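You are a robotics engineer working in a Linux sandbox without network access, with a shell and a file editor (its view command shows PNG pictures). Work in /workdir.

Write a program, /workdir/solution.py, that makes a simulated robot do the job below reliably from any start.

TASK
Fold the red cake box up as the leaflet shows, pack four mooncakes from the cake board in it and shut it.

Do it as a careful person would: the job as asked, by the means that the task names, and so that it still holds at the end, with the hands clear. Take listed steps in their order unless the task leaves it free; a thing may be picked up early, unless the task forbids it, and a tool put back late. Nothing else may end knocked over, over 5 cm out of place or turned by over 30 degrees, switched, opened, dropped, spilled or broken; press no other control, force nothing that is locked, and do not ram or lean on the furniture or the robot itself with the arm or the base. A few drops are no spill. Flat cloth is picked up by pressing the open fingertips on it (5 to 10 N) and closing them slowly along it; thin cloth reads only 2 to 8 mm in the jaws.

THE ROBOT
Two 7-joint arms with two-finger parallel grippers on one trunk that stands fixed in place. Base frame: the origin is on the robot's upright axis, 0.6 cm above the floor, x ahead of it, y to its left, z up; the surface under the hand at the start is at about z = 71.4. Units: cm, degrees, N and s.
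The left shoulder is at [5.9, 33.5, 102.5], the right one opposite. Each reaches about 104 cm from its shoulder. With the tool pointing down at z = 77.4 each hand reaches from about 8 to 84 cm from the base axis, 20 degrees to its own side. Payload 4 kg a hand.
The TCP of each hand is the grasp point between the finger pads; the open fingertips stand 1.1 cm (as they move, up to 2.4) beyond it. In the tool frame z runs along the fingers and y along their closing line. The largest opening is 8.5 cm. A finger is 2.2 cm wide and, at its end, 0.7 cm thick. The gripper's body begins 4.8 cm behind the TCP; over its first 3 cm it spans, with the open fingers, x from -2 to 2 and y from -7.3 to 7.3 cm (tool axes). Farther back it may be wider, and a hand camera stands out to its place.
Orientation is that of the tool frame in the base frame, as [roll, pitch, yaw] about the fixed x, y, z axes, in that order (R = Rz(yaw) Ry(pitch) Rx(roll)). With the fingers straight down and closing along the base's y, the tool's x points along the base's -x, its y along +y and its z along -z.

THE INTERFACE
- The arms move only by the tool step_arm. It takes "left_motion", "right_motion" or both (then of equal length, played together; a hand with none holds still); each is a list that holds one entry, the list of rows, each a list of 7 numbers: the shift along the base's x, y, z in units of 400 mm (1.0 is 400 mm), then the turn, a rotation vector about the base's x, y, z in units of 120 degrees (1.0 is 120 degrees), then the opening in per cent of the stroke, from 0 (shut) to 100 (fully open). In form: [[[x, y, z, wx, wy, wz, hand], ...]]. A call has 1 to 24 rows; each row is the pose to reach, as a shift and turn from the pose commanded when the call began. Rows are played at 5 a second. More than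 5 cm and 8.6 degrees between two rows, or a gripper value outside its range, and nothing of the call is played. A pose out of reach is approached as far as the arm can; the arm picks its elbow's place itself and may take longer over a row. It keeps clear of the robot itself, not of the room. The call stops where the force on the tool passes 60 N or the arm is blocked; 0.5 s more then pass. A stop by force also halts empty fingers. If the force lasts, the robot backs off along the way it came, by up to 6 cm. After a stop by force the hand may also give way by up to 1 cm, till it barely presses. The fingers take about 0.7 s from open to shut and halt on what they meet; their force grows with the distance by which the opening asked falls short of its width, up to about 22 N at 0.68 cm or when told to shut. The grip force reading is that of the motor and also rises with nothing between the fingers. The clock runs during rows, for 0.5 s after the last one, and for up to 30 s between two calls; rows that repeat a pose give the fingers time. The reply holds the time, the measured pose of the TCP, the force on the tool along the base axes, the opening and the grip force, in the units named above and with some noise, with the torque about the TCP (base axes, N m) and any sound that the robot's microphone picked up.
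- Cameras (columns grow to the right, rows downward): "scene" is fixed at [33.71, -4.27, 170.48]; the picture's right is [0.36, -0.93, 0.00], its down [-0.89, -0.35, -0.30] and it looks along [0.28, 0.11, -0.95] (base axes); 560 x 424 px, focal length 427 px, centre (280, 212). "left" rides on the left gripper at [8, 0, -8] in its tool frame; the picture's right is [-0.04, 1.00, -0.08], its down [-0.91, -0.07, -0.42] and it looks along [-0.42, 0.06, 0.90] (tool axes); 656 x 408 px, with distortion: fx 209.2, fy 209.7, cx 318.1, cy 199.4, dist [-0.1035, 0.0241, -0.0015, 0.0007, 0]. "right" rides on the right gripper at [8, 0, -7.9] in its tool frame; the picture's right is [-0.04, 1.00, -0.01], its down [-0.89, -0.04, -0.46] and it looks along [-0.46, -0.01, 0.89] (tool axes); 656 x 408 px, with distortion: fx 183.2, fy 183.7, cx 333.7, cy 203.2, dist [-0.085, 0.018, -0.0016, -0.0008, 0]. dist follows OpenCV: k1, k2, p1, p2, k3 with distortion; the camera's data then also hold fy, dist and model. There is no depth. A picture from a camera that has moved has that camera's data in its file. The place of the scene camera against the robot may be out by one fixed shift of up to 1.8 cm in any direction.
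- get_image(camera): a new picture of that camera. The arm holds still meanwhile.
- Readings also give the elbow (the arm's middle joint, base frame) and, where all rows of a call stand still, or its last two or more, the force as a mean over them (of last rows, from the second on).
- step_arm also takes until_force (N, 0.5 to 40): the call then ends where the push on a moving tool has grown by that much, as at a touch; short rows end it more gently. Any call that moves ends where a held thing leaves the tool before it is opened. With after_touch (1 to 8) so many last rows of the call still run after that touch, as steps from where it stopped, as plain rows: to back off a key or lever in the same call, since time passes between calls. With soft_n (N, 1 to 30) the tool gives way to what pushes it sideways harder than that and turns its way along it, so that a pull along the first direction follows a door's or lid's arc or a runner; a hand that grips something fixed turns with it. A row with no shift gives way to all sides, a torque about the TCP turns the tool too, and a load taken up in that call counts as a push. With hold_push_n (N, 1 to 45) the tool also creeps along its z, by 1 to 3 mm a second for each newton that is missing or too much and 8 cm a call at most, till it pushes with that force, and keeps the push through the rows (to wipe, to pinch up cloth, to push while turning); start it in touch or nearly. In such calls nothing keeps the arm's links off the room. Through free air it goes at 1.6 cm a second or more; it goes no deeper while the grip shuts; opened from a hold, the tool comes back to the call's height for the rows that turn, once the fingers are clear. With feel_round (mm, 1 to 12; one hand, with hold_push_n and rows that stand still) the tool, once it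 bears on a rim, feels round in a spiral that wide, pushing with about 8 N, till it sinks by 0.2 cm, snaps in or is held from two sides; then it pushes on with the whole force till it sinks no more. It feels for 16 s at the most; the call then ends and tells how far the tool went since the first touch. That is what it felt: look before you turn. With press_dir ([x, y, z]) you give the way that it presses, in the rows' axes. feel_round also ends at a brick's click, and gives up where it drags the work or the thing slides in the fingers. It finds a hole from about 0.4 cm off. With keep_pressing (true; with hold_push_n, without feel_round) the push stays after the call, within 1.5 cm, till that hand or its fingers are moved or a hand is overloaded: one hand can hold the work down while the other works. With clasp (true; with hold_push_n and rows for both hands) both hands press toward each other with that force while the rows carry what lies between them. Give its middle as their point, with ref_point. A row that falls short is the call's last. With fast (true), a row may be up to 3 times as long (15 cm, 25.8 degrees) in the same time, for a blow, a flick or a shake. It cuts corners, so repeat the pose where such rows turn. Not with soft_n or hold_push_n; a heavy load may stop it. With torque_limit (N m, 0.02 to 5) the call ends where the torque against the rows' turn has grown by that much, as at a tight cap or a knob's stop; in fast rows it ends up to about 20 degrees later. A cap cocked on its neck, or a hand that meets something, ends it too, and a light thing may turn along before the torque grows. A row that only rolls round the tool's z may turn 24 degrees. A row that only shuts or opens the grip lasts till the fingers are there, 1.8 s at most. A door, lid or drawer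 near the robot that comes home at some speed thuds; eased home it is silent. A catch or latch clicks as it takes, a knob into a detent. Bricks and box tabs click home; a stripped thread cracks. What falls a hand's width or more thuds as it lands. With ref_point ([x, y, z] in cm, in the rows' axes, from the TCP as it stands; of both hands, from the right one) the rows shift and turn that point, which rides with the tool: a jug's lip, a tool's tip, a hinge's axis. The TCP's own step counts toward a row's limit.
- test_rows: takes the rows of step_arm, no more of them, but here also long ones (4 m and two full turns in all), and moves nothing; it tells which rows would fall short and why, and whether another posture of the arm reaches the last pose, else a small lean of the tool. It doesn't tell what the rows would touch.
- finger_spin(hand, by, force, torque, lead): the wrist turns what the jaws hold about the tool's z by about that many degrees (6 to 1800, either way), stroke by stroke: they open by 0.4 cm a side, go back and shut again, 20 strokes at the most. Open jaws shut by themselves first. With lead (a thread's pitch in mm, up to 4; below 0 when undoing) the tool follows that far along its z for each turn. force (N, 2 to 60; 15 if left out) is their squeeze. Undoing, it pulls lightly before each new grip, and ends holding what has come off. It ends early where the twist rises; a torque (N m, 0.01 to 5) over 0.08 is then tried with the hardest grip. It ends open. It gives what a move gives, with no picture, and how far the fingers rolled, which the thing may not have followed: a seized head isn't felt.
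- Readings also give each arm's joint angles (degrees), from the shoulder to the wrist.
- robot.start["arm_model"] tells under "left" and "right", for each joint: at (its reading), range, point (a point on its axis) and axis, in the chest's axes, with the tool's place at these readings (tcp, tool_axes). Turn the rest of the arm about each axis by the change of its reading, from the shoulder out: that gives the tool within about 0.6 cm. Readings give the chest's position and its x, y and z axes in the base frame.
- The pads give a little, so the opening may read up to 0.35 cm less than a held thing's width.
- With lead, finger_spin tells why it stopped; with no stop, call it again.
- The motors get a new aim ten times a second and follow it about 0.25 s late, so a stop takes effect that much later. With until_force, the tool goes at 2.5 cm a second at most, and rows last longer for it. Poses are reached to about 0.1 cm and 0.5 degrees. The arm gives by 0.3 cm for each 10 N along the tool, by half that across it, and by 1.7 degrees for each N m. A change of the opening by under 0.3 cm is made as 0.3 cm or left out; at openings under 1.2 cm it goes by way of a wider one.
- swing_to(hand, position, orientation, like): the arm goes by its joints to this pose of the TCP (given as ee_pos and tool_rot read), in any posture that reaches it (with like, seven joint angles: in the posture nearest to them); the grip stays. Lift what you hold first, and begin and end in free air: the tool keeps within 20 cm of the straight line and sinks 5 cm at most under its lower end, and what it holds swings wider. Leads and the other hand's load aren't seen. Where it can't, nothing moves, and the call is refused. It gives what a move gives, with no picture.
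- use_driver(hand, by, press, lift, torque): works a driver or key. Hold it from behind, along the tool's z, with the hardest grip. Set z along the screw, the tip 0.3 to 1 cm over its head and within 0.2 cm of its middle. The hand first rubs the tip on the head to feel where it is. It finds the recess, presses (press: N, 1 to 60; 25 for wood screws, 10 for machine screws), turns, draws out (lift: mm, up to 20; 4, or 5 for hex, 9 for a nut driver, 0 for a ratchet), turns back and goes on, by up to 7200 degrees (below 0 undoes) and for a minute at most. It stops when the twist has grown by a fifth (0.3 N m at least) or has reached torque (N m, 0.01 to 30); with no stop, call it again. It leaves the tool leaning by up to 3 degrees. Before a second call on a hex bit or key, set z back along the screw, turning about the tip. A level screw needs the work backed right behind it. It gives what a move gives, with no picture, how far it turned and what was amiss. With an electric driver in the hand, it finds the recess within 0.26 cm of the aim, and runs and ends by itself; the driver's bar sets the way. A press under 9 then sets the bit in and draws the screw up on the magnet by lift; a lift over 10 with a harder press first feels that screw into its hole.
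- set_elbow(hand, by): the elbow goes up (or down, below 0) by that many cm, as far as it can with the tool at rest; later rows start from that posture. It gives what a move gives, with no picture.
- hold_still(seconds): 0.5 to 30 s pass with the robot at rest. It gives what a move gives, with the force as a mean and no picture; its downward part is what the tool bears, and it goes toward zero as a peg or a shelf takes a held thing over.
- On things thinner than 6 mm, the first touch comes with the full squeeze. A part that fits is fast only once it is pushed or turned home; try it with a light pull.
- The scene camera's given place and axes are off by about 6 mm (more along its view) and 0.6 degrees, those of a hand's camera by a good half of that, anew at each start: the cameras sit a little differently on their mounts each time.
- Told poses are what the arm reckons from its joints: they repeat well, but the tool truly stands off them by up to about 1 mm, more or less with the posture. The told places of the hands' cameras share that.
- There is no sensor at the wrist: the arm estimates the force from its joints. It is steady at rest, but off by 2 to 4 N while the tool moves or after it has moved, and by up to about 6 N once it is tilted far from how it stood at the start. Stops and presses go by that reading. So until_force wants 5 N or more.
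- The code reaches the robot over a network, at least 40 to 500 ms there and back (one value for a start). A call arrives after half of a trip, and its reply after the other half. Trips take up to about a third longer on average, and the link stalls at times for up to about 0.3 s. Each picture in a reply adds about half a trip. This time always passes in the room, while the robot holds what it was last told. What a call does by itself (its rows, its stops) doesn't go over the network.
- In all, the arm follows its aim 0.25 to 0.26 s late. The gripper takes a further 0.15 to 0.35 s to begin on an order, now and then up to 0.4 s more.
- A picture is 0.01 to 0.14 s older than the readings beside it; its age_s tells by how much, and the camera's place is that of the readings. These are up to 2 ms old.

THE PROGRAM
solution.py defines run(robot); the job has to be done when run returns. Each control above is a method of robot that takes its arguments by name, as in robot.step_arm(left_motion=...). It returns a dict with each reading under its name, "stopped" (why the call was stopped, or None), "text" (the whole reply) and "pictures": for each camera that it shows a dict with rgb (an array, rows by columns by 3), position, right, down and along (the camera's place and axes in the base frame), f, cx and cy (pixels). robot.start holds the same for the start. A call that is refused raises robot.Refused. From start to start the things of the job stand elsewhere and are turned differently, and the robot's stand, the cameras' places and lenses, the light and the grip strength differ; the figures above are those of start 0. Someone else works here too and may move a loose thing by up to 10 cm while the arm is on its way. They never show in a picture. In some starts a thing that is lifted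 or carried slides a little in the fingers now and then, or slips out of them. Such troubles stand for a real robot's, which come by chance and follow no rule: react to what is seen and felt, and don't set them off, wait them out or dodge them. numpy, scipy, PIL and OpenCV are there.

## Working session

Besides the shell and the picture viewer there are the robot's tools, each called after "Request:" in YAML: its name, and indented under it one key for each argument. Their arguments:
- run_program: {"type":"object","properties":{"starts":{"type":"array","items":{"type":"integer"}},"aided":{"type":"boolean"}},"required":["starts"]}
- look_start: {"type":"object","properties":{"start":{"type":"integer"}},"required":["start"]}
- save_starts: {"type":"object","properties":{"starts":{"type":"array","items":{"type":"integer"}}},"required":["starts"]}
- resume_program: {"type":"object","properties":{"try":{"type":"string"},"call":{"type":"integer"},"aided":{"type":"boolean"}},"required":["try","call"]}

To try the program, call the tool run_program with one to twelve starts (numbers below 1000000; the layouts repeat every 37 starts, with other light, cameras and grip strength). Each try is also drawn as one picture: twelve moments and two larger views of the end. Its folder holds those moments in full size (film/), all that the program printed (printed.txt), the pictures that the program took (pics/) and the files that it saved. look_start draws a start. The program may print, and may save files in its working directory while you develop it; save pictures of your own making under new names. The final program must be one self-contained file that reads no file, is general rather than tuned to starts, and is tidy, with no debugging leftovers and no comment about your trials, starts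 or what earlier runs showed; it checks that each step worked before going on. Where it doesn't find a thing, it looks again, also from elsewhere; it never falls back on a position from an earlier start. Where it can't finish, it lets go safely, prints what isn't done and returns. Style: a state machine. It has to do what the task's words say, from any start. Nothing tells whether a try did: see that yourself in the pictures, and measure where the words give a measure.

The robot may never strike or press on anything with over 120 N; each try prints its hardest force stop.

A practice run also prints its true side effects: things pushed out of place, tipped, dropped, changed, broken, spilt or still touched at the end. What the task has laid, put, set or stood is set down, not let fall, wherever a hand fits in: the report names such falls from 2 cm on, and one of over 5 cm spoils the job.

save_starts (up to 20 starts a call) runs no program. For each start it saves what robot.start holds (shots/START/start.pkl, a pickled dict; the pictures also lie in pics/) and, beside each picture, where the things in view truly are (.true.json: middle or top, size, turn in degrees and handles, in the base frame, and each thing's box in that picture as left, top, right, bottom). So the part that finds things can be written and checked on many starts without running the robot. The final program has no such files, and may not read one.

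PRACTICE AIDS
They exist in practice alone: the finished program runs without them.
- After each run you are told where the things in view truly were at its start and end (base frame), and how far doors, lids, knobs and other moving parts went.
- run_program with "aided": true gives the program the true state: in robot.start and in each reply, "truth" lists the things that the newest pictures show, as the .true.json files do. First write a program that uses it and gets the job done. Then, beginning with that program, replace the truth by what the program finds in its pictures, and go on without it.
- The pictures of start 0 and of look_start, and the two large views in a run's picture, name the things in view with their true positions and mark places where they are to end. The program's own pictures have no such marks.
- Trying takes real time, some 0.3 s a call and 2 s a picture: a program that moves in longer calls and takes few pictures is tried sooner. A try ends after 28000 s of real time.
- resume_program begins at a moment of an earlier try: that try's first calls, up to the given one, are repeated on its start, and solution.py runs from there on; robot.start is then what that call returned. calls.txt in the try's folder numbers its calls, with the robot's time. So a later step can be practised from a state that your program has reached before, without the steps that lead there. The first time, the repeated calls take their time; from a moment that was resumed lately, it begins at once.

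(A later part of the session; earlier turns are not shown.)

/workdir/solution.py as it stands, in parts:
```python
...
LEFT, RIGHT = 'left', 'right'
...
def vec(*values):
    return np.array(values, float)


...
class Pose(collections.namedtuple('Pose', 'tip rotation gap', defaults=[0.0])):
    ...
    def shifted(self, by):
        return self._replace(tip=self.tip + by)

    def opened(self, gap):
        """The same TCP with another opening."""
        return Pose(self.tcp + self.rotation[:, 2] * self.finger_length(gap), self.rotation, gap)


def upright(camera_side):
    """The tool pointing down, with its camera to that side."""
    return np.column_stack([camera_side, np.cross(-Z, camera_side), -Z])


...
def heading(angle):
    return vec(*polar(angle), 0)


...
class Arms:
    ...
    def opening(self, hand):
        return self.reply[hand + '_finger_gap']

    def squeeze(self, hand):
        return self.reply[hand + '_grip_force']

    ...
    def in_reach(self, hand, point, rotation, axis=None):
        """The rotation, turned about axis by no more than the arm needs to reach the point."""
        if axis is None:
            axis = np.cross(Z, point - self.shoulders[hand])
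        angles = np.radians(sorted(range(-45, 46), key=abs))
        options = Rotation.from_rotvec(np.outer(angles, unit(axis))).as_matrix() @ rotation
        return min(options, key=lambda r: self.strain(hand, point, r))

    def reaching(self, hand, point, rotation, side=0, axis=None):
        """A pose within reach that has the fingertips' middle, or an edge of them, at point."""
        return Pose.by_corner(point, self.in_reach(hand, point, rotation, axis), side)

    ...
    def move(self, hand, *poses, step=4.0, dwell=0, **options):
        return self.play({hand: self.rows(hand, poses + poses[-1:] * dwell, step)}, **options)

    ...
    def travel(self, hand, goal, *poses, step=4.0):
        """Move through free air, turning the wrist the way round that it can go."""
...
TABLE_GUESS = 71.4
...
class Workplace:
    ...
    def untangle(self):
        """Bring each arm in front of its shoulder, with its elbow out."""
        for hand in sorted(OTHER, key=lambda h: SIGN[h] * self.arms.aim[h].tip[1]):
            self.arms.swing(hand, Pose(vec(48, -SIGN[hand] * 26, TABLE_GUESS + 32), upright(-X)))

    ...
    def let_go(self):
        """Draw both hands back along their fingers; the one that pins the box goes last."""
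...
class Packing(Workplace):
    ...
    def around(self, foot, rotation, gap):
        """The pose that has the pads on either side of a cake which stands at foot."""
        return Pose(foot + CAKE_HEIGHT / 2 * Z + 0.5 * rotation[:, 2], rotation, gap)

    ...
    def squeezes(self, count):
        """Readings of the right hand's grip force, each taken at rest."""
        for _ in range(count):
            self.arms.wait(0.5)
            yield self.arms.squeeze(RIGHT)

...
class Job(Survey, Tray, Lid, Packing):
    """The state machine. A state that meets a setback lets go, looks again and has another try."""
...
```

Request:
run_program:
  starts: [145,143,141]
  aided: true

```text
start 145: the program ran to its end; ended at 1312 s after 1079 calls; force stops 0; side effects: mooncake broken; mooncake broken; mooncake broken; picture: runs/093_start145/film.png
truly, at the start (base frame, cm): red cake box middle [54.5, 17.8, 72.5], turned -83.0 degrees; mooncake middle [73.0, -10.1, 75.0], turned 66.0 degrees; red cake box inside top [54.7, 17.9, 72.7], turned -83.0 degrees; mooncake middle [63.3, -17.0, 75.0], turned 175.0 degrees; mooncake middle [65.2, -5.2, 75.0], turned 88.0 degrees; mooncake middle [57.8, -8.7, 75.0], turned -15.0 degrees; red cake box left side middle [53.4, 27.6, 72.5], turned to 0.0 degrees (shut 90.0, open 0.0); red cake box left back ear middle [63.5, 28.8, 72.5], turned to 0.0 degrees (shut 90.0, open 0.0); red cake box back wall middle [64.8, 19.1, 72.5], turned to -0.0 degrees (shut 90.0, open 0.0); red cake box left front ear middle [42.9, 26.3, 72.5], turned to -0.0 degrees (shut 90.0, open 0.0); red cake box left lid wing middle [73.7, 29.1, 72.5], turned to 0.0 degrees (shut 90.0, open 0.0); red cake box front wall middle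 [44.3, 16.6, 72.5], turned to -0.0 degrees (shut 90.0, open 0.0); red cake box wall top middle [41.8, 16.3, 72.5], turned to -0.0 degrees (shut 90.0, open 0.0); red cake box lid middle [74.5, 20.3, 72.5], turned to 0.0 degrees (shut 90.0, open 0.0); red cake box right side middle [55.7, 8.1, 72.5], turned to 0.0 degrees (shut 90.0, open 0.0); red cake box inner wall middle [39.4, 16.0, 72.5], turned to 0.0 degrees (shut 90.0, open 0.0)
truly, at the end (base frame, cm): red cake box middle [54.5, 17.8, 72.5], turned -83.0 degrees; mooncake middle [73.1, -10.2, 75.0], turned 66.0 degrees; red cake box inside top [54.7, 17.9, 72.7], turned -83.0 degrees; mooncake middle [63.3, -17.0, 75.0], turned 174.0 degrees; mooncake middle [65.2, -5.3, 75.0], turned 86.0 degrees; mooncake middle [57.8, -8.7, 75.0], turned -15.0 degrees; cake board middle [66.0, -10.4, 73.0], turned -141.0 degrees; red cake box right back ear middle [65.9, 9.4, 72.5], turned to 0.0 degrees (shut 90.0, open 0.0); red cake box right side middle [55.7, 8.1, 72.5], turned to 0.0 degrees (shut 90.0, open 0.0); red cake box right lid wing middle [75.9, 11.5, 72.5], turned to 0.0 degrees (shut 90.0, open 0.0); red cake box right front ear middle [45.3, 6.8, 72.5], turned to -0.0 degrees (shut 90.0, open 0.0); red cake box back wall middle [64.8, 19.1, 72.5], turned to -0.0 degrees (shut 90.0, open 0.0); red cake box lid middle [74.5, 20.3, 72.5], turned to 0.0 degrees (shut 90.0, open 0.0); red cake box front wall middle [44.3, 16.6, 72.5], turned to -0.0 degrees (shut 90.0, open 0.0); red cake box left front ear middle [42.9, 26.3, 72.5], turned to -0.0 degrees (shut 90.0, open 0.0); red cake box left side middle [53.4, 27.6, 72.5], turned to 0.0 degrees (shut 90.0, open 0.0)
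truly, parts that move: red cake box left side turns from 90 (shut) to 0 (open) degrees: 0 at the start, 0 to 0 on the way, 0 at the end; red cake box left back ear turns from 90 (shut) to 0 (open) degrees: 0 at the start, 0 to 0 on the way, 0 at the end; red cake box back wall turns from 90 (shut) to 0 (open) degrees: -0 at the start, -0 to -0 on the way, -0 at the end; red cake box left front ear turns from 90 (shut) to 0 (open) degrees: -0 at the start, -0 to -0 on the way, -0 at the end; red cake box left lid wing turns from 90 (shut) to 0 (open) degrees: 0 at the start, 0 to 0 on the way, 0 at the end; red cake box front wall turns from 90 (shut) to 0 (open) degrees: -0 at the start, -0 to -0 on the way, -0 at the end; red cake box wall top turns from 90 (shut) to 0 (open) degrees: -0 at the start, -0 to -0 on the way, -0 at the end; red cake box lid turns from 90 (shut) to 0 (open) degrees: 0 at the start, 0 to 0 on the way, 0 at the end

start 143: the program ran to its end; ended at 1260 s after 860 calls; force stops 0; side effects: none; picture: runs/093_start143/film.png
truly, at the start (base frame, cm): red cake box middle [45.0, 17.0, 72.6], turned -43.0 degrees; mooncake middle [47.1, -8.3, 75.0], turned 99.0 degrees; red cake box inside top [45.1, 17.2, 72.7], turned -43.0 degrees; mooncake middle [49.4, -17.4, 75.0], turned -100.0 degrees; mooncake middle [54.7, -11.8, 75.0], turned -175.0 degrees; mooncake middle [42.1, -12.3, 75.0], turned -103.0 degrees; red cake box back wall middle [52.0, 24.6, 72.6], turned to -0.0 degrees (shut 90.0, open 0.0); red cake box left back ear middle [44.8, 31.2, 72.6], turned to 0.0 degrees (shut 90.0, open 0.0); red cake box right back ear middle [59.2, 17.9, 72.6], turned to 0.0 degrees (shut 90.0, open 0.0); red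 cake box left side middle [37.8, 23.7, 72.6], turned to 0.0 degrees (shut 90.0, open 0.0); red cake box right side middle [52.2, 10.4, 72.6], turned to 0.0 degrees (shut 90.0, open 0.0); red cake box lid middle [58.7, 31.8, 72.6], turned to 0.0 degrees (shut 90.0, open 0.0); red cake box left lid wing middle [52.4, 38.0, 72.6], turned to 0.0 degrees (shut 90.0, open 0.0); red cake box right lid wing middle [65.4, 26.0, 72.6], turned to 0.0 degrees (shut 90.0, open 0.0); red cake box front wall middle [38.0, 9.5, 72.6], turned to -0.0 degrees (shut 90.0, open 0.0); red cake box wall top middle [36.3, 7.6, 72.6], turned to 0.0 degrees (shut 90.0, open 0.0)
truly, at the end (base frame, cm): red cake box middle [45.0, 17.0, 72.6], turned -43.0 degrees; mooncake middle [47.2, -8.2, 75.0], turned 100.0 degrees; red cake box inside top [45.1, 17.2, 72.7], turned -43.0 degrees; mooncake middle [49.4, -17.4, 75.0], turned -101.0 degrees; mooncake middle [54.8, -11.8, 75.0], turned -176.0 degrees; mooncake middle [42.1, -12.3, 75.0], turned -103.0 degrees; cake board middle [48.3, -12.3, 73.0], turned 63.0 degrees; red cake box right front ear middle [45.0, 2.7, 72.6], turned to -0.0 degrees (shut 90.0, open 0.0); red cake box right side middle [52.2, 10.4, 72.6], turned to 0.0 degrees (shut 90.0, open 0.0); red cake box inner wall middle [34.6, 5.8, 72.6], turned to 0.0 degrees (shut 90.0, open 0.0); red cake box wall top middle [36.3, 7.6, 72.6], turned to 0.0 degrees (shut 90.0, open 0.0); red cake box front wall middle [38.0, 9.5, 72.6], turned to -0.0 degrees (shut 90.0, open 0.0); red cake box right back ear middle [59.2, 17.9, 72.6], turned to 0.0 degrees (shut 90.0, open 0.0); red cake box back wall middle [52.0, 24.6, 72.6], turned to -0.0 degrees (shut 90.0, open 0.0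); red cake box left back ear middle [44.8, 31.2, 72.6], turned to 0.0 degrees (shut 90.0, open 0.0); red cake box left side middle [37.8, 23.7, 72.6], turned to 0.0 degrees (shut 90.0, open 0.0)
truly, parts that move: red cake box back wall turns from 90 (shut) to 0 (open) degrees: -0 at the start, -0 to -0 on the way, -0 at the end; red cake box left back ear turns from 90 (shut) to 0 (open) degrees: 0 at the start, 0 to 0 on the way, 0 at the end; red cake box right back ear turns from 90 (shut) to 0 (open) degrees: 0 at the start, 0 to 0 on the way, 0 at the end; red cake box left side turns from 90 (shut) to 0 (open) degrees: 0 at the start, 0 to 0 on the way, 0 at the end; red cake box right side turns from 90 (shut) to 0 (open) degrees: 0 at the start, 0 to 0 on the way, 0 at the end; red cake box lid turns from 90 (shut) to 0 (open) degrees: 0 at the start, 0 to 0 on the way, 0 at the end; red cake box left lid wing turns from 90 (shut) to 0 (open) degrees: 0 at the start, 0 to 0 on the way, 0 at the end; red cake box right lid wing turns from 90 (shut) to 0 (open) degrees: 0 at the start, 0 to 0 on the way, 0 at the end

start 141: the program crashed; ended at 32 s after 9 calls; force stops 0; side effects: mooncake is still touched; picture: runs/093_start141/film.png
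truly, at the start (base frame, cm): red cake box middle [48.4, 5.1, 71.5], turned -22.0 degrees; mooncake middle [45.7, -27.0, 73.8], turned -10.0 degrees; red cake box inside top [48.4, 5.2, 71.6], turned -22.0 degrees; mooncake middle [51.1, -20.7, 73.8], turned 149.0 degrees; mooncake middle [51.9, -32.4, 73.8], turned 1.0 degrees; mooncake middle [57.8, -21.7, 73.8], turned -73.0 degrees; red cake box back wall middle [52.3, 14.6, 71.5], turned to -0.0 degrees (shut 90.0, open 0.0); red cake box right side middle [57.5, 1.4, 71.5], turned to 0.0 degrees (shut 90.0, open 0.0); red cake box right back ear middle [61.3, 10.9, 71.5], turned to 0.0 degrees (shut 90.0, open 0.0); red cake box left side middle [39.3, 8.8, 71.5], turned to 0.0 degrees (shut 90.0, open 0.0); red cake box left back ear middle [43.2, 18.3, 71.5], turned to 0.0 degrees (shut 90.0, open 0.0); red cake box front wall middle [44.5, -4.5, 71.5], turned to -0.0 degrees (shut 90.0, open 0.0); red cake box lid middle [55.9, 23.7, 71.5], turned to 0.0 degrees (shut 90.0, open 0.0); red cake box right front ear middle [53.5, -8.4, 71.5], turned to -0.0 degrees (shut 90.0, open 0.0); red cake box right lid wing middle [64.2, 20.7, 71.5], turned to 0.0 degrees (shut 90.0, open 0.0); red cake box wall top middle [43.6, -6.8, 71.5], turned to -0.0 degrees (shut 90.0, open 0.0)
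truly, at the end (base frame, cm): red cake box middle [48.4, 5.1, 71.5], turned -22.0 degrees; mooncake middle [45.7, -27.3, 73.8], turned -10.0 degrees; red cake box inside top [48.4, 5.2, 71.6], turned -22.0 degrees; mooncake middle [51.1, -20.7, 73.8], turned 149.0 degrees; mooncake middle [51.9, -32.4, 73.8], turned 1.0 degrees; mooncake middle [57.8, -21.7, 73.8], turned -73.0 degrees; cake board middle [51.8, -26.4, 72.0], turned -117.0 degrees; red cake box inner wall middle [42.6, -9.1, 71.5], turned to 0.0 degrees (shut 90.0, open 0.0); red cake box wall top middle [43.6, -6.8, 71.5], turned to -0.0 degrees (shut 90.0, open 0.0); red cake box right front ear middle [53.5, -8.4, 71.5], turned to -0.0 degrees (shut 90.0, open 0.0); red cake box front wall middle [44.5, -4.5, 71.5], turned to -0.0 degrees (shut 90.0, open 0.0); red cake box left front ear middle [35.3, -1.0, 71.5], turned to -0.0 degrees (shut 90.0, open 0.0); red cake box right side middle [57.5, 1.4, 71.5], turned to 0.0 degrees (shut 90.0, open 0.0); red cake box left lid wing middle [47.8, 27.3, 71.5], turned to 0.0 degrees (shut 90.0, open 0.0); red cake box lid middle [55.9, 23.7, 71.5], turned to 0.0 degrees (shut 90.0, open 0.0); red cake box left back ear middle [43.2, 18.3, 71.5], turned to 0.0 degrees (shut 90.0, open 0.0)
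truly, parts that move: red cake box back wall turns from 90 (shut) to 0 (open) degrees: -0 at the start, -0 to -0 on the way, -0 at the end; red cake box right side turns from 90 (shut) to 0 (open) degrees: 0 at the start, 0 to 0 on the way, 0 at the end; red cake box right back ear turns from 90 (shut) to 0 (open) degrees: 0 at the start, 0 to 0 on the way, 0 at the end; red cake box left side turns from 90 (shut) to 0 (open) degrees: 0 at the start, 0 to 0 on the way, 0 at the end; red cake box left back ear turns from 90 (shut) to 0 (open) degrees: 0 at the start, 0 to 0 on the way, 0 at the end; red cake box front wall turns from 90 (shut) to 0 (open) degrees: -0 at the start, -0 to -0 on the way, -0 at the end; red cake box lid turns from 90 (shut) to 0 (open) degrees: 0 at the start, 0 to 0 on the way, 0 at the end; red cake box right front ear turns from 90 (shut) to 0 (open) degrees: -0 at the start, -0 to -0 on the way, -0 at the end
Traceback (most recent call last):
  File "solution.py", line 1647, in run
    arms.travel(RIGHT, grip.opened(D + 1.2), step=0.8)
    ~~~~~~~~~~~^^^^^^^^^^^^^^^^^^^^^^^^^^^^^^^^^^^^^^^
  File "solution.py", line 777, in travel
    require(np.linalg.norm(self.give(hand)) <= 0.35, f'something is in the way of the {hand} hand')
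    ~~~~~~~^^^^^^^^^^^^^^^^^^^^^^^^^^^^^^^^^^^^^^^^^^^^^^^^^^^^^^^^^^^^^^^^^^^^^^^^^^^^^^^^^^^^^^^^
  File "solution.py", line 35, in require
    raise Setback(complaint)
<run_path>.Setback: something is in the way of the right hand
```

```bash
cd /workdir && for d in runs/093_*; do echo $d; grep -v '^ *$' $d/printed.txt | cut -c1-700; done
```

```text
runs/093_start141
Traceback (most recent call last):
  File "solution.py", line 1647, in run
    arms.travel(RIGHT, grip.opened(D + 1.2), step=0.8)
    ~~~~~~~~~~~^^^^^^^^^^^^^^^^^^^^^^^^^^^^^^^^^^^^^^^
  File "solution.py", line 777, in travel
    require(np.linalg.norm(self.give(hand)) <= 0.35, f'something is in the way of the {hand} hand')
    ~~~~~~~^^^^^^^^^^^^^^^^^^^^^^^^^^^^^^^^^^^^^^^^^^^^^^^^^^^^^^^^^^^^^^^^^^^^^^^^^^^^^^^^^^^^^^^^
  File "solution.py", line 35, in require
    raise Setback(complaint)
<run_path>.Setback: something is in the way of the right hand
runs/093_start143
CAKE 5.1
4.987/5.04:1.2 4.975/5.04:2.9 4.962/5.04:1.7 4.950/5.04:3.0 4.937/5.04:1.8 4.925/5.04:3.2 4.912/5.00:3.9 4.900/5.00:4.3 4.887/5.00:4.3 4.875/5.00:4.3 4.862/5.00:5.0 4.850/5.00:4.9 4.837/5.00:5.1 4.825/5.00:5.0 4.812/4.96:6.7 4.800/5.00:4.8 4.787/4.96:6.9 4.775/4.96:7.2 4.762/4.96:6.0 4.750/4.96:8.0
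CAKE 5.1
5.050/5.11:0.1 5.037/5.11:0.1 5.025/5.04:1.9 5.012/5.07:1.2 5.000/5.07:0.7 4.987/5.04:2.3 4.975/5.07:1.8 4.962/5.04:2.9 4.950/5.04:3.9 4.937/5.04:1.9 4.925/5.04:3.5 4.912/5.04:4.0 4.900/5.00:4.4 4.887/5.00:4.4 4.875/5.00:4.5 4.862/5.00:4.5 4.850/5.04:4.2 4.837/5.00:6.1 4.825/5.00:5.6 4.812/4.96:7.5
CAKE 5.1
4.975/5.03:0.7 4.962/5.04:0.2 4.950/5.00:2.4 4.937/5.00:1.4 4.925/4.96:3.2 4.912/5.00:1.7 4.900/4.96:3.2 4.887/4.96:3.8 4.875/4.96:4.0 4.862/4.96:4.2 4.850/4.96:3.7 4.837/4.96:4.2 4.825/4.96:4.2 4.812/4.96:3.9 4.800/4.96:4.7 4.787/4.96:5.0 4.775/4.96:4.7 4.762/4.96:4.8 4.750/4.92:6.8[0.1, 6.6, 6.8, 6.8, 6.7, 7.3, 6.9] 4.737/4.92:8.0
runs/093_start145
CAKE 4.7
4.350/4.40:0.0 4.337/4.40:0.1 4.325/4.28:0.1 4.312/4.28:0.1 4.300/4.28:0.0 4.287/4.28:0.1 4.275/4.28:0.1 4.262/4.24:0.0 4.250/4.24:0.1 4.237/4.20:0.0 4.225/4.20:0.1 4.212/4.20:0.1 4.200/4.20:0.0 4.187/4.24:0.1 4.175/4.16:0.2 4.162/4.16:0.4 4.150/4.16:0.4 4.137/4.16:0.1 4.125/4.16:0.1 4.112/4.16:0.1
CAKE 4.7
4.350/4.32:0.1 4.337/4.32:0.1 4.325/4.32:0.1 4.312/4.32:0.1 4.300/4.32:0.1 4.287/4.32:0.1 4.275/4.32:0.1 4.262/4.24:0.1 4.250/4.24:0.0 4.237/4.24:0.0 4.225/4.20:0.1 4.212/4.24:0.1 4.200/4.16:0.0 4.187/4.20:0.1 4.175/4.20:0.0 4.162/4.20:0.1 4.150/4.16:0.1 4.137/4.12:0.0 4.125/4.12:0.1 4.112/4.12:0.0
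CAKE 4.7
4.712/4.72:0.1 4.700/4.72:0.0 4.687/4.68:0.8 4.675/4.72:0.6 4.662/4.72:0.2 4.650/4.72:0.7 4.637/4.72:0.1 4.625/4.60:0.7 4.612/4.64:0.8 4.600/4.64:0.7 4.587/4.60:0.9 4.575/4.64:0.8 4.562/4.56:0.9 4.550/4.59:0.8 4.537/4.60:1.1 4.525/4.52:1.2 4.512/4.52:1.1 4.500/4.40:2.5 4.487/4.49:1.1 4.475/4.60:0.1
```

```bash
cd /workdir && cat src/p[0-8]_*.py > solution.py && cat >> solution.py <<'E'


def run(robot):
    job = Job(robot); arms = job.arms
    job.untangle()
    arms.travel(RIGHT, arms.reaching(RIGHT, vec(62, -15, TABLE_GUESS + 28), upright(-X)))
    def truth():
        t = robot.get_image(camera=RIGHT)['truth']
        if isinstance(t, dict): t = t.get('things', t)
        return [q for q in t if q['name'] == 'mooncake']
    cakes = truth(); print(cakes[0])
    feet = [vec(*q['centre'][:2], q['foot_top_z'][0]) for q in cakes]
    for q, foot in sorted(zip(cakes, feet), key=lambda c: c[1][0])[:2]:
      try:
        def room(a):
            r = upright(heading(a))
            return min(np.linalg.norm(foot + s * 3.7 * r[:, 1] - f) for f in feet if f is not foot for s in (-1, 1))
        rot = arms.in_reach(RIGHT, foot + 9 * Z, upright(heading(max(range(-45, 136, 10), key=room))))
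        D = q['size'][0]
        grip = job.around(foot, rot, D)
        arms.travel(RIGHT, grip.opened(D + 1.2).shifted(8 * Z))
        arms.travel(RIGHT, grip.opened(D + 1.2), step=0.8)
        print('CAKE', D, np.round(rot[2], 2)); peak = 0; out = []; low = 0
        for gap in np.arange(D + 0.1, D - 0.6, -0.02):
            arms.move(RIGHT, grip.opened(gap + 0.5), grip.opened(gap), dwell=2)
            txt = [l for l in arms.reply['text'].split('\n') if 'heard' in l or 'sound' in l]
            f0 = arms.squeeze(RIGHT); f = []; g = []
            for x in job.squeezes(4): f.append(x); g.append(arms.opening(RIGHT))
            out.append(f'{gap:.2f}/{np.mean(g):.2f}:{np.mean(f):.1f}' + (f'{[f0]+f}' if np.std([f0]+f) > 0.8 else '') + (str(txt) if txt else ''))
            peak = max(peak, np.mean(f)); low = low + 1 if np.mean(f) < 0.25 else 0
            if peak > 0.6 and low >= 4 or max(f) > 6: break
        print(' '.join(out))
        arms.grip(RIGHT, D + 1.2, dwell=5)
        arms.move(RIGHT, arms.aim[RIGHT].shifted(8 * Z))
        print('  after', [(c['size'], {k: v for k, v in c.items() if k not in q}) for c in truth() if np.linalg.norm(c['centre'][:2] - foot[:2]) < 2])
      except Setback as e:
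        print(e); job.let_go()
    print(' ' * 3000)
E
```

```text
(no output)
```

Request:
run_program:
  starts: [145,141,146,148]
  aided: true

```text
start 145: the program ran to its end; ended at 296 s after 229 calls; force stops 0; side effects: mooncake broken; mooncake broken; picture: runs/094_start145/film.png
truly, at the start (base frame, cm): red cake box middle [54.5, 17.8, 72.5], turned -83.0 degrees; mooncake middle [73.0, -10.1, 75.0], turned 66.0 degrees; red cake box inside top [54.7, 17.9, 72.7], turned -83.0 degrees; mooncake middle [63.3, -17.0, 75.0], turned 175.0 degrees; mooncake middle [65.2, -5.2, 75.0], turned 88.0 degrees; mooncake middle [57.8, -8.7, 75.0], turned -15.0 degrees; red cake box left side middle [53.4, 27.6, 72.5], turned to 0.0 degrees (shut 90.0, open 0.0); red cake box left back ear middle [63.5, 28.8, 72.5], turned to 0.0 degrees (shut 90.0, open 0.0); red cake box back wall middle [64.8, 19.1, 72.5], turned to -0.0 degrees (shut 90.0, open 0.0); red cake box left front ear middle [42.9, 26.3, 72.5], turned to -0.0 degrees (shut 90.0, open 0.0); red cake box left lid wing middle [73.7, 29.1, 72.5], turned to 0.0 degrees (shut 90.0, open 0.0); red cake box front wall middle [44.3, 16.6, 72.5], turned to -0.0 degrees (shut 90.0, open 0.0); red cake box wall top middle [41.8, 16.3, 72.5], turned to -0.0 degrees (shut 90.0, open 0.0); red cake box lid middle [74.5, 20.3, 72.5], turned to 0.0 degrees (shut 90.0, open 0.0); red cake box right side middle [55.7, 8.1, 72.5], turned to 0.0 degrees (shut 90.0, open 0.0); red cake box inner wall middle [39.4, 16.0, 72.5], turned to 0.0 degrees (shut 90.0, open 0.0)
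truly, at the end (base frame, cm): red cake box middle [54.5, 17.8, 72.5], turned -83.0 degrees; mooncake middle [73.0, -10.1, 75.0], turned 66.0 degrees; red cake box inside top [54.7, 17.9, 72.7], turned -83.0 degrees; mooncake middle [63.3, -17.0, 75.0], turned 174.0 degrees; mooncake middle [65.2, -5.2, 75.0], turned 88.0 degrees; mooncake middle [57.8, -8.6, 75.0], turned -16.0 degrees; cake board middle [66.0, -10.4, 73.0], turned -141.0 degrees; red cake box right side middle [55.7, 8.1, 72.5], turned to 0.0 degrees (shut 90.0, open 0.0); red cake box right back ear middle [65.9, 9.4, 72.5], turned to 0.0 degrees (shut 90.0, open 0.0); red cake box right front ear middle [45.3, 6.8, 72.5], turned to -0.0 degrees (shut 90.0, open 0.0); red cake box right lid wing middle [75.9, 11.5, 72.5], turned to 0.0 degrees (shut 90.0, open 0.0); red cake box left front ear middle [42.9, 26.3, 72.5], turned to -0.0 degrees (shut 90.0, open 0.0); red cake box left side middle [53.4, 27.6, 72.5], turned to 0.0 degrees (shut 90.0, open 0.0); red cake box front wall middle [44.3, 16.6, 72.5], turned to -0.0 degrees (shut 90.0, open 0.0); red cake box wall top middle [41.8, 16.3, 72.5], turned to -0.0 degrees (shut 90.0, open 0.0); red cake box inner wall middle [39.4, 16.0, 72.5], turned to 0.0 degrees (shut 90.0, open 0.0)
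truly, parts that move: red cake box left side turns from 90 (shut) to 0 (open) degrees: 0 at the start, 0 to 0 on the way, 0 at the end; red cake box left back ear turns from 90 (shut) to 0 (open) degrees: 0 at the start, 0 to 0 on the way, 0 at the end; red cake box back wall turns from 90 (shut) to 0 (open) degrees: -0 at the start, -0 to -0 on the way, -0 at the end; red cake box left front ear turns from 90 (shut) to 0 (open) degrees: -0 at the start, -0 to -0 on the way, -0 at the end; red cake box left lid wing turns from 90 (shut) to 0 (open) degrees: 0 at the start, 0 to 0 on the way, 0 at the end; red cake box front wall turns from 90 (shut) to 0 (open) degrees: -0 at the start, -0 to -0 on the way, -0 at the end; red cake box wall top turns from 90 (shut) to 0 (open) degrees: -0 at the start, -0 to -0 on the way, -0 at the end; red cake box lid turns from 90 (shut) to 0 (open) degrees: 0 at the start, 0 to 0 on the way, 0 at the end

start 141: the program ran to its end; ended at 244 s after 166 calls; force stops 0; side effects: none; picture: runs/094_start141/film.png
truly, at the start (base frame, cm): red cake box middle [48.4, 5.1, 71.5], turned -22.0 degrees; mooncake middle [45.7, -27.0, 73.8], turned -10.0 degrees; red cake box inside top [48.4, 5.2, 71.6], turned -22.0 degrees; mooncake middle [51.1, -20.7, 73.8], turned 149.0 degrees; mooncake middle [51.9, -32.4, 73.8], turned 1.0 degrees; mooncake middle [57.8, -21.7, 73.8], turned -73.0 degrees; red cake box back wall middle [52.3, 14.6, 71.5], turned to -0.0 degrees (shut 90.0, open 0.0); red cake box right side middle [57.5, 1.4, 71.5], turned to 0.0 degrees (shut 90.0, open 0.0); red cake box right back ear middle [61.3, 10.9, 71.5], turned to 0.0 degrees (shut 90.0, open 0.0); red cake box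 left side middle [39.3, 8.8, 71.5], turned to 0.0 degrees (shut 90.0, open 0.0); red cake box left back ear middle [43.2, 18.3, 71.5], turned to 0.0 degrees (shut 90.0, open 0.0); red cake box front wall middle [44.5, -4.5, 71.5], turned to -0.0 degrees (shut 90.0, open 0.0); red cake box lid middle [55.9, 23.7, 71.5], turned to 0.0 degrees (shut 90.0, open 0.0); red cake box right front ear middle [53.5, -8.4, 71.5], turned to -0.0 degrees (shut 90.0, open 0.0); red cake box right lid wing middle [64.2, 20.7, 71.5], turned to 0.0 degrees (shut 90.0, open 0.0); red cake box wall top middle [43.6, -6.8, 71.5], turned to -0.0 degrees (shut 90.0, open 0.0)
truly, at the end (base frame, cm): red cake box middle [48.4, 5.1, 71.5], turned -22.0 degrees; mooncake middle [45.7, -27.0, 73.8], turned -9.0 degrees; red cake box inside top [48.4, 5.2, 71.6], turned -22.0 degrees; mooncake middle [51.1, -20.7, 73.8], turned 149.0 degrees; mooncake middle [51.9, -32.4, 73.8], turned 1.0 degrees; mooncake middle [57.8, -21.7, 73.8], turned -73.0 degrees; cake board middle [51.8, -26.4, 72.0], turned -117.0 degrees; red cake box right front ear middle [53.5, -8.4, 71.5], turned to -0.0 degrees (shut 90.0, open 0.0); red cake box inner wall middle [42.6, -9.1, 71.5], turned to 0.0 degrees (shut 90.0, open 0.0); red cake box wall top middle [43.6, -6.8, 71.5], turned to -0.0 degrees (shut 90.0, open 0.0); red cake box front wall middle [44.5, -4.5, 71.5], turned to -0.0 degrees (shut 90.0, open 0.0); red cake box right side middle [57.5, 1.4, 71.5], turned to 0.0 degrees (shut 90.0, open 0.0); red cake box left front ear middle [35.3, -1.0, 71.5], turned to -0.0 degrees (shut 90.0, open 0.0); red cake box left side middle [39.3, 8.8, 71.5], turned to 0.0 degrees (shut 90.0, open 0.0); red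 cake box left lid wing middle [47.8, 27.3, 71.5], turned to 0.0 degrees (shut 90.0, open 0.0); red cake box lid middle [55.9, 23.7, 71.5], turned to 0.0 degrees (shut 90.0, open 0.0)
truly, parts that move: red cake box back wall turns from 90 (shut) to 0 (open) degrees: -0 at the start, -0 to -0 on the way, -0 at the end; red cake box right side turns from 90 (shut) to 0 (open) degrees: 0 at the start, 0 to 0 on the way, 0 at the end; red cake box right back ear turns from 90 (shut) to 0 (open) degrees: 0 at the start, 0 to 0 on the way, 0 at the end; red cake box left side turns from 90 (shut) to 0 (open) degrees: 0 at the start, 0 to 0 on the way, 0 at the end; red cake box left back ear turns from 90 (shut) to 0 (open) degrees: 0 at the start, 0 to 0 on the way, 0 at the end; red cake box front wall turns from 90 (shut) to 0 (open) degrees: -0 at the start, -0 to -0 on the way, -0 at the end; red cake box lid turns from 90 (shut) to 0 (open) degrees: 0 at the start, 0 to 0 on the way, 0 at the end; red cake box right front ear turns from 90 (shut) to 0 (open) degrees: -0 at the start, -0 to -0 on the way, -0 at the end

start 146: the program ran to its end; ended at 274 s after 202 calls; force stops 0; side effects: none; picture: runs/094_start146/film.png
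truly, at the start (base frame, cm): red cake box middle [55.9, 13.0, 72.1], turned -87.0 degrees; mooncake middle [65.6, -8.8, 74.5], turned 91.0 degrees; red cake box inside top [56.0, 13.0, 72.2], turned -87.0 degrees; mooncake middle [78.0, -14.1, 74.5], turned -144.0 degrees; mooncake middle [74.3, -6.9, 74.5], turned -25.0 degrees; mooncake middle [71.5, -15.6, 74.5], turned -174.0 degrees; red cake box left front ear middle [44.8, 22.2, 72.1], turned to -0.0 degrees (shut 90.0, open 0.0); red cake box left side middle [55.4, 22.8, 72.1], turned to 0.0 degrees (shut 90.0, open 0.0); red cake box front wall middle [45.5, 12.4, 72.1], turned to -0.0 degrees (shut 90.0, open 0.0); red cake box wall top middle [43.1, 12.3, 72.1], turned to 0.0 degrees (shut 90.0, open 0.0); red cake box inner wall middle [40.6, 12.2, 72.1], turned to 0.0 degrees (shut 90.0, open 0.0); red cake box left back ear middle [65.6, 23.3, 72.1], turned to 0.0 degrees (shut 90.0, open 0.0); red cake box back wall middle [66.2, 13.5, 72.1], turned to -0.0 degrees (shut 90.0, open 0.0); red cake box right front ear middle [45.9, 2.6, 72.1], turned to -0.0 degrees (shut 90.0, open 0.0); red cake box right side middle [56.4, 3.2, 72.1], turned to 0.0 degrees (shut 90.0, open 0.0); red cake box right back ear middle [66.6, 3.7, 72.1], turned to 0.0 degrees (shut 90.0, open 0.0)
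truly, at the end (base frame, cm): red cake box middle [55.9, 13.0, 72.1], turned -87.0 degrees; mooncake middle [65.7, -8.8, 74.5], turned 91.0 degrees; red cake box inside top [56.0, 13.0, 72.2], turned -87.0 degrees; mooncake middle [78.0, -14.1, 74.5], turned -144.0 degrees; mooncake middle [74.3, -6.9, 74.5], turned -25.0 degrees; mooncake middle [71.5, -15.6, 74.5], turned -174.0 degrees; cake board middle [73.5, -10.6, 72.6], turned -165.0 degrees; red cake box right back ear middle [66.6, 3.7, 72.1], turned to 0.0 degrees (shut 90.0, open 0.0); red cake box right lid wing middle [76.7, 5.2, 72.1], turned to 0.0 degrees (shut 90.0, open 0.0); red cake box right side middle [56.4, 3.2, 72.1], turned to 0.0 degrees (shut 90.0, open 0.0); red cake box back wall middle [66.2, 13.5, 72.1], turned to -0.0 degrees (shut 90.0, open 0.0); red cake box lid middle [76.0, 14.0, 72.1], turned to 0.0 degrees (shut 90.0, open 0.0); red cake box right front ear middle [45.9, 2.6, 72.1], turned to -0.0 degrees (shut 90.0, open 0.0); red cake box left front ear middle [44.8, 22.2, 72.1], turned to -0.0 degrees (shut 90.0, open 0.0); red cake box left side middle [55.4, 22.8, 72.1], turned to 0.0 degrees (shut 90.0, open 0.0); red cake box lid flap middle [85.3, 14.5, 72.1], turned to 0.0 degrees (shut 90.0, open 0.0)
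truly, parts that move: red cake box left front ear turns from 90 (shut) to 0 (open) degrees: -0 at the start, -0 to -0 on the way, -0 at the end; red cake box left side turns from 90 (shut) to 0 (open) degrees: 0 at the start, 0 to 0 on the way, 0 at the end; red cake box front wall turns from 90 (shut) to 0 (open) degrees: -0 at the start, -0 to -0 on the way, -0 at the end; red cake box wall top turns from 90 (shut) to 0 (open) degrees: 0 at the start, 0 to 0 on the way, 0 at the end; red cake box inner wall turns from 90 (shut) to 0 (open) degrees: 0 at the start, 0 to 0 on the way, 0 at the end; red cake box left back ear turns from 90 (shut) to 0 (open) degrees: 0 at the start, 0 to 0 on the way, 0 at the end; red cake box back wall turns from 90 (shut) to 0 (open) degrees: -0 at the start, -0 to -0 on the way, -0 at the end; red cake box right front ear turns from 90 (shut) to 0 (open) degrees: -0 at the start, -0 to -0 on the way, -0 at the end

start 148: the program ran to its end; ended at 312 s after 201 calls; force stops 0; side effects: none; picture: runs/094_start148/film.png
truly, at the start (base frame, cm): red cake box middle [52.4, 16.9, 71.5], turned -54.0 degrees; mooncake middle [59.0, -17.3, 73.9], turned -100.0 degrees; red cake box inside top [52.5, 17.1, 71.7], turned -54.0 degrees; mooncake middle [55.5, -10.9, 73.9], turned 81.0 degrees; mooncake middle [64.3, -9.5, 73.9], turned 150.0 degrees; mooncake middle [59.3, -4.7, 73.9], turned 117.0 degrees; red cake box right side middle [58.2, 9.0, 71.5], turned to 0.0 degrees (shut 90.0, open 0.0); red cake box front wall middle [44.0, 10.9, 71.5], turned to -0.0 degrees (shut 90.0, open 0.0); red cake box left side middle [46.6, 24.9, 71.5], turned to 0.0 degrees (shut 90.0, open 0.0); red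 cake box back wall middle [60.7, 23.0, 71.5], turned to -0.0 degrees (shut 90.0, open 0.0); red cake box wall top middle [42.0, 9.4, 71.5], turned to -0.0 degrees (shut 90.0, open 0.0); red cake box right front ear middle [49.6, 2.8, 71.5], turned to -0.0 degrees (shut 90.0, open 0.0); cake board middle [60.3, -9.6, 72.0], turned 130.0 degrees; red cake box inner wall middle [40.0, 7.9, 71.5], turned to 0.0 degrees (shut 90.0, open 0.0); red cake box right back ear middle [66.4, 15.1, 71.5], turned to 0.0 degrees (shut 90.0, open 0.0); red cake box left front ear middle [38.1, 18.6, 71.5], turned to -0.0 degrees (shut 90.0, open 0.0)
truly, at the end (base frame, cm): red cake box middle [52.4, 16.9, 71.5], turned -54.0 degrees; mooncake middle [59.0, -17.3, 73.9], turned -100.0 degrees; red cake box inside top [52.5, 17.1, 71.7], turned -54.0 degrees; mooncake middle [55.5, -10.8, 73.9], turned 81.0 degrees; mooncake middle [64.3, -9.5, 73.9], turned 150.0 degrees; mooncake middle [59.3, -4.7, 73.9], turned 117.0 degrees; cake board middle [60.3, -9.6, 72.0], turned 130.0 degrees; red cake box right front ear middle [49.6, 2.8, 71.5], turned to -0.0 degrees (shut 90.0, open 0.0); red cake box right side middle [58.2, 9.0, 71.5], turned to 0.0 degrees (shut 90.0, open 0.0); red cake box inner wall middle [40.0, 7.9, 71.5], turned to 0.0 degrees (shut 90.0, open 0.0); red cake box wall top middle [42.0, 9.4, 71.5], turned to -0.0 degrees (shut 90.0, open 0.0); red cake box front wall middle [44.0, 10.9, 71.5], turned to -0.0 degrees (shut 90.0, open 0.0); red cake box left side middle [46.6, 24.9, 71.5], turned to 0.0 degrees (shut 90.0, open 0.0); red cake box right back ear middle [66.4, 15.1, 71.5], turned to 0.0 degrees (shut 90.0, open 0.0); red cake box left back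 ear middle [54.9, 30.9, 71.5], turned to 0.0 degrees (shut 90.0, open 0.0); red cake box left front ear middle [38.1, 18.6, 71.5], turned to -0.0 degrees (shut 90.0, open 0.0)
truly, parts that move: red cake box right side turns from 90 (shut) to 0 (open) degrees: 0 at the start, 0 to 0 on the way, 0 at the end; red cake box front wall turns from 90 (shut) to 0 (open) degrees: -0 at the start, -0 to -0 on the way, -0 at the end; red cake box left side turns from 90 (shut) to 0 (open) degrees: 0 at the start, 0 to 0 on the way, 0 at the end; red cake box back wall turns from 90 (shut) to 0 (open) degrees: -0 at the start, -0 to -0 on the way, -0 at the end; red cake box wall top turns from 90 (shut) to 0 (open) degrees: -0 at the start, -0 to -0 on the way, -0 at the end; red cake box right front ear turns from 90 (shut) to 0 (open) degrees: -0 at the start, -0 to -0 on the way, -0 at the end; red cake box inner wall turns from 90 (shut) to 0 (open) degrees: 0 at the start, 0 to 0 on the way, 0 at the end; red cake box right back ear turns from 90 (shut) to 0 (open) degrees: 0 at the start, 0 to 0 on the way, 0 at the end
```

```bash
cd /workdir && for d in runs/094_*; do echo $d; grep -v '^ *$' $d/printed.txt | cut -c1-700; done
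```

```text
runs/094_start141
{'name': 'mooncake', 'centre': [45.7, -27.0, 73.8], 'size': [4.6, 4.6, 2.4], 'yaw': -10.0, 'tilt': 0, 'foot_top_z': [72.6, 75.0]}
CAKE 4.6 [ 0.  0. -1.]
4.70/4.68:0.1 4.68/4.64:0.1 4.66/4.68:0.1 4.64/4.68:0.0 4.62/4.68:0.1 4.60/4.60:0.9 4.58/4.60:0.1 4.56/4.60:0.1 4.54/4.60:0.1 4.52/4.60:0.4 4.50/4.56:3.3 4.48/4.56:4.3 4.46/4.56:1.6 4.44/4.56:4.6 4.42/4.56:5.0 4.40/4.56:5.7
  after [([4.6, 4.6, 2.4], {})]
CAKE 4.6 [ 0.  0. -1.]
4.70/4.72:0.1 4.68/4.72:0.1 4.66/4.72:0.1 4.64/4.68:0.1 4.62/4.64:1.2 4.60/4.64:0.4 4.58/4.64:0.1 4.56/4.60:3.1 4.54/4.64:0.9 4.52/4.60:2.5 4.50/4.60:4.8 4.48/4.60:5.2 4.46/4.60:5.4 4.44/4.60:6.1
  after [([4.6, 4.6, 2.4], {})]
runs/094_start145
{'name': 'mooncake', 'centre': [73.0, -10.1, 75.0], 'size': [4.7, 4.7, 2.7], 'yaw': 66.0, 'tilt': 0, 'foot_top_z': [73.6, 76.3]}
CAKE 4.7 [ 0.  0. -1.]
4.80/4.80:0.0 4.78/4.80:0.1 4.76/4.80:0.1 4.74/4.76:0.1 4.72/4.80:0.1 4.70/4.72:0.1 4.68/4.68:0.1 4.66/4.68:0.1 4.64/4.68:0.1 4.62/4.68:0.1 4.60/4.60:0.8 4.58/4.60:0.7 4.56/4.60:0.6 4.54/4.56:0.8 4.52/4.56:0.5 4.50/4.36:2.3 4.48/4.48:1.1 4.46/4.48:0.8 4.44/4.40:0.0 4.42/4.44:0.1 4.40/4.44:0.1 4.38/4.44:0.1
  after [([4.7, 4.7, 2.7], {})]
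CAKE 4.7 [ 0.  0. -1.]
4.80/4.84:0.1 4.78/4.80:0.1 4.76/4.80:0.1 4.74/4.76:0.1 4.72/4.76:0.1 4.70/4.68:0.3 4.68/4.68:0.5 4.66/4.68:0.5 4.64/4.68:0.5 4.62/4.68:0.1 4.60/4.60:0.6 4.58/4.60:0.8 4.56/4.64:0.6 4.54/4.56:0.8 4.52/4.56:0.8 4.50/4.52:1.0 4.48/4.44:0.1 4.46/4.44:0.1 4.44/4.44:0.0 4.42/4.48:0.1
  after [([4.7, 4.7, 2.7], {})]
runs/094_start146
{'name': 'mooncake', 'centre': [65.6, -8.8, 74.5], 'size': [5.0, 5.0, 2.7], 'yaw': 91.0, 'tilt': 0, 'foot_top_z': [73.2, 75.9]}
CAKE 5.0 [ 0.  0. -1.]
5.10/5.08:0.1 5.08/5.08:0.1 5.06/5.08:0.0 5.04/5.08:0.1 5.02/5.08:0.1 5.00/5.05:0.1 4.98/4.97:0.0 4.96/4.91:0.1 4.94/5.00:0.1 4.92/4.91:0.6 4.90/4.91:0.7 4.88/4.91:0.3 4.86/4.91:0.9 4.84/4.89:2.3 4.82/4.89:1.4 4.80/4.89:1.4 4.78/4.88:2.8 4.76/4.83:4.2 4.74/4.83:4.0 4.72/4.81:5.0 4.70/4.81:5.5 4.68/4.81:6.0
  after [([5.0, 5.0, 2.7], {})]
CAKE 5.0 [ 0.  0. -1.]
5.10/5.16:0.1 5.08/5.13:0.0 5.06/5.13:0.1 5.04/5.05:0.1 5.02/5.00:0.1 5.00/5.00:0.1 4.98/5.00:0.0 4.96/5.00:0.0 4.94/5.00:0.1 4.92/4.91:1.3 4.90/4.97:0.7 4.88/4.97:0.6 4.86/4.91:2.1 4.84/4.90:2.6 4.82/4.81:7.7
  after [([5.0, 5.0, 2.7], {})]
runs/094_start148
{'name': 'mooncake', 'centre': [59.0, -17.3, 73.9], 'size': [5.2, 5.2, 2.6], 'yaw': -100.0, 'tilt': 0, 'foot_top_z': [72.5, 75.2]}
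CAKE 5.2 [ 0.  0. -1.]
5.30/5.35:0.1 5.28/5.25:0.0 5.26/5.25:0.1 5.24/5.25:0.1 5.22/5.25:0.0 5.20/5.25:0.0 5.18/5.25:0.1 5.16/5.20:0.7 5.14/5.20:0.5 5.12/5.12:1.0 5.10/5.12:1.0 5.08/5.12:1.0 5.06/5.08:2.1 5.04/5.12:1.5 5.02/5.08:1.7 5.00/4.92:5.2 4.98/5.05:2.5 4.96/5.00:3.5 4.94/4.92:6.0
  after [([5.2, 5.2, 2.6], {})]
CAKE 5.2 [ 0.  0. -1.]
5.30/5.33:0.0 5.28/5.33:0.1 5.26/5.33:0.1 5.24/5.25:0.3 5.22/5.25:0.1 5.20/5.25:0.1 5.18/5.25:0.0 5.16/5.25:0.1 5.14/5.15:1.1 5.12/5.15:0.6 5.10/5.15:0.5 5.08/5.12:1.8 5.06/5.00:4.5 5.04/5.12:1.8 5.02/4.95:5.1 5.00/5.08:2.3 4.98/5.05:3.5 4.96/4.92:6.9
  after [([5.2, 5.2, 2.6], {})]
```

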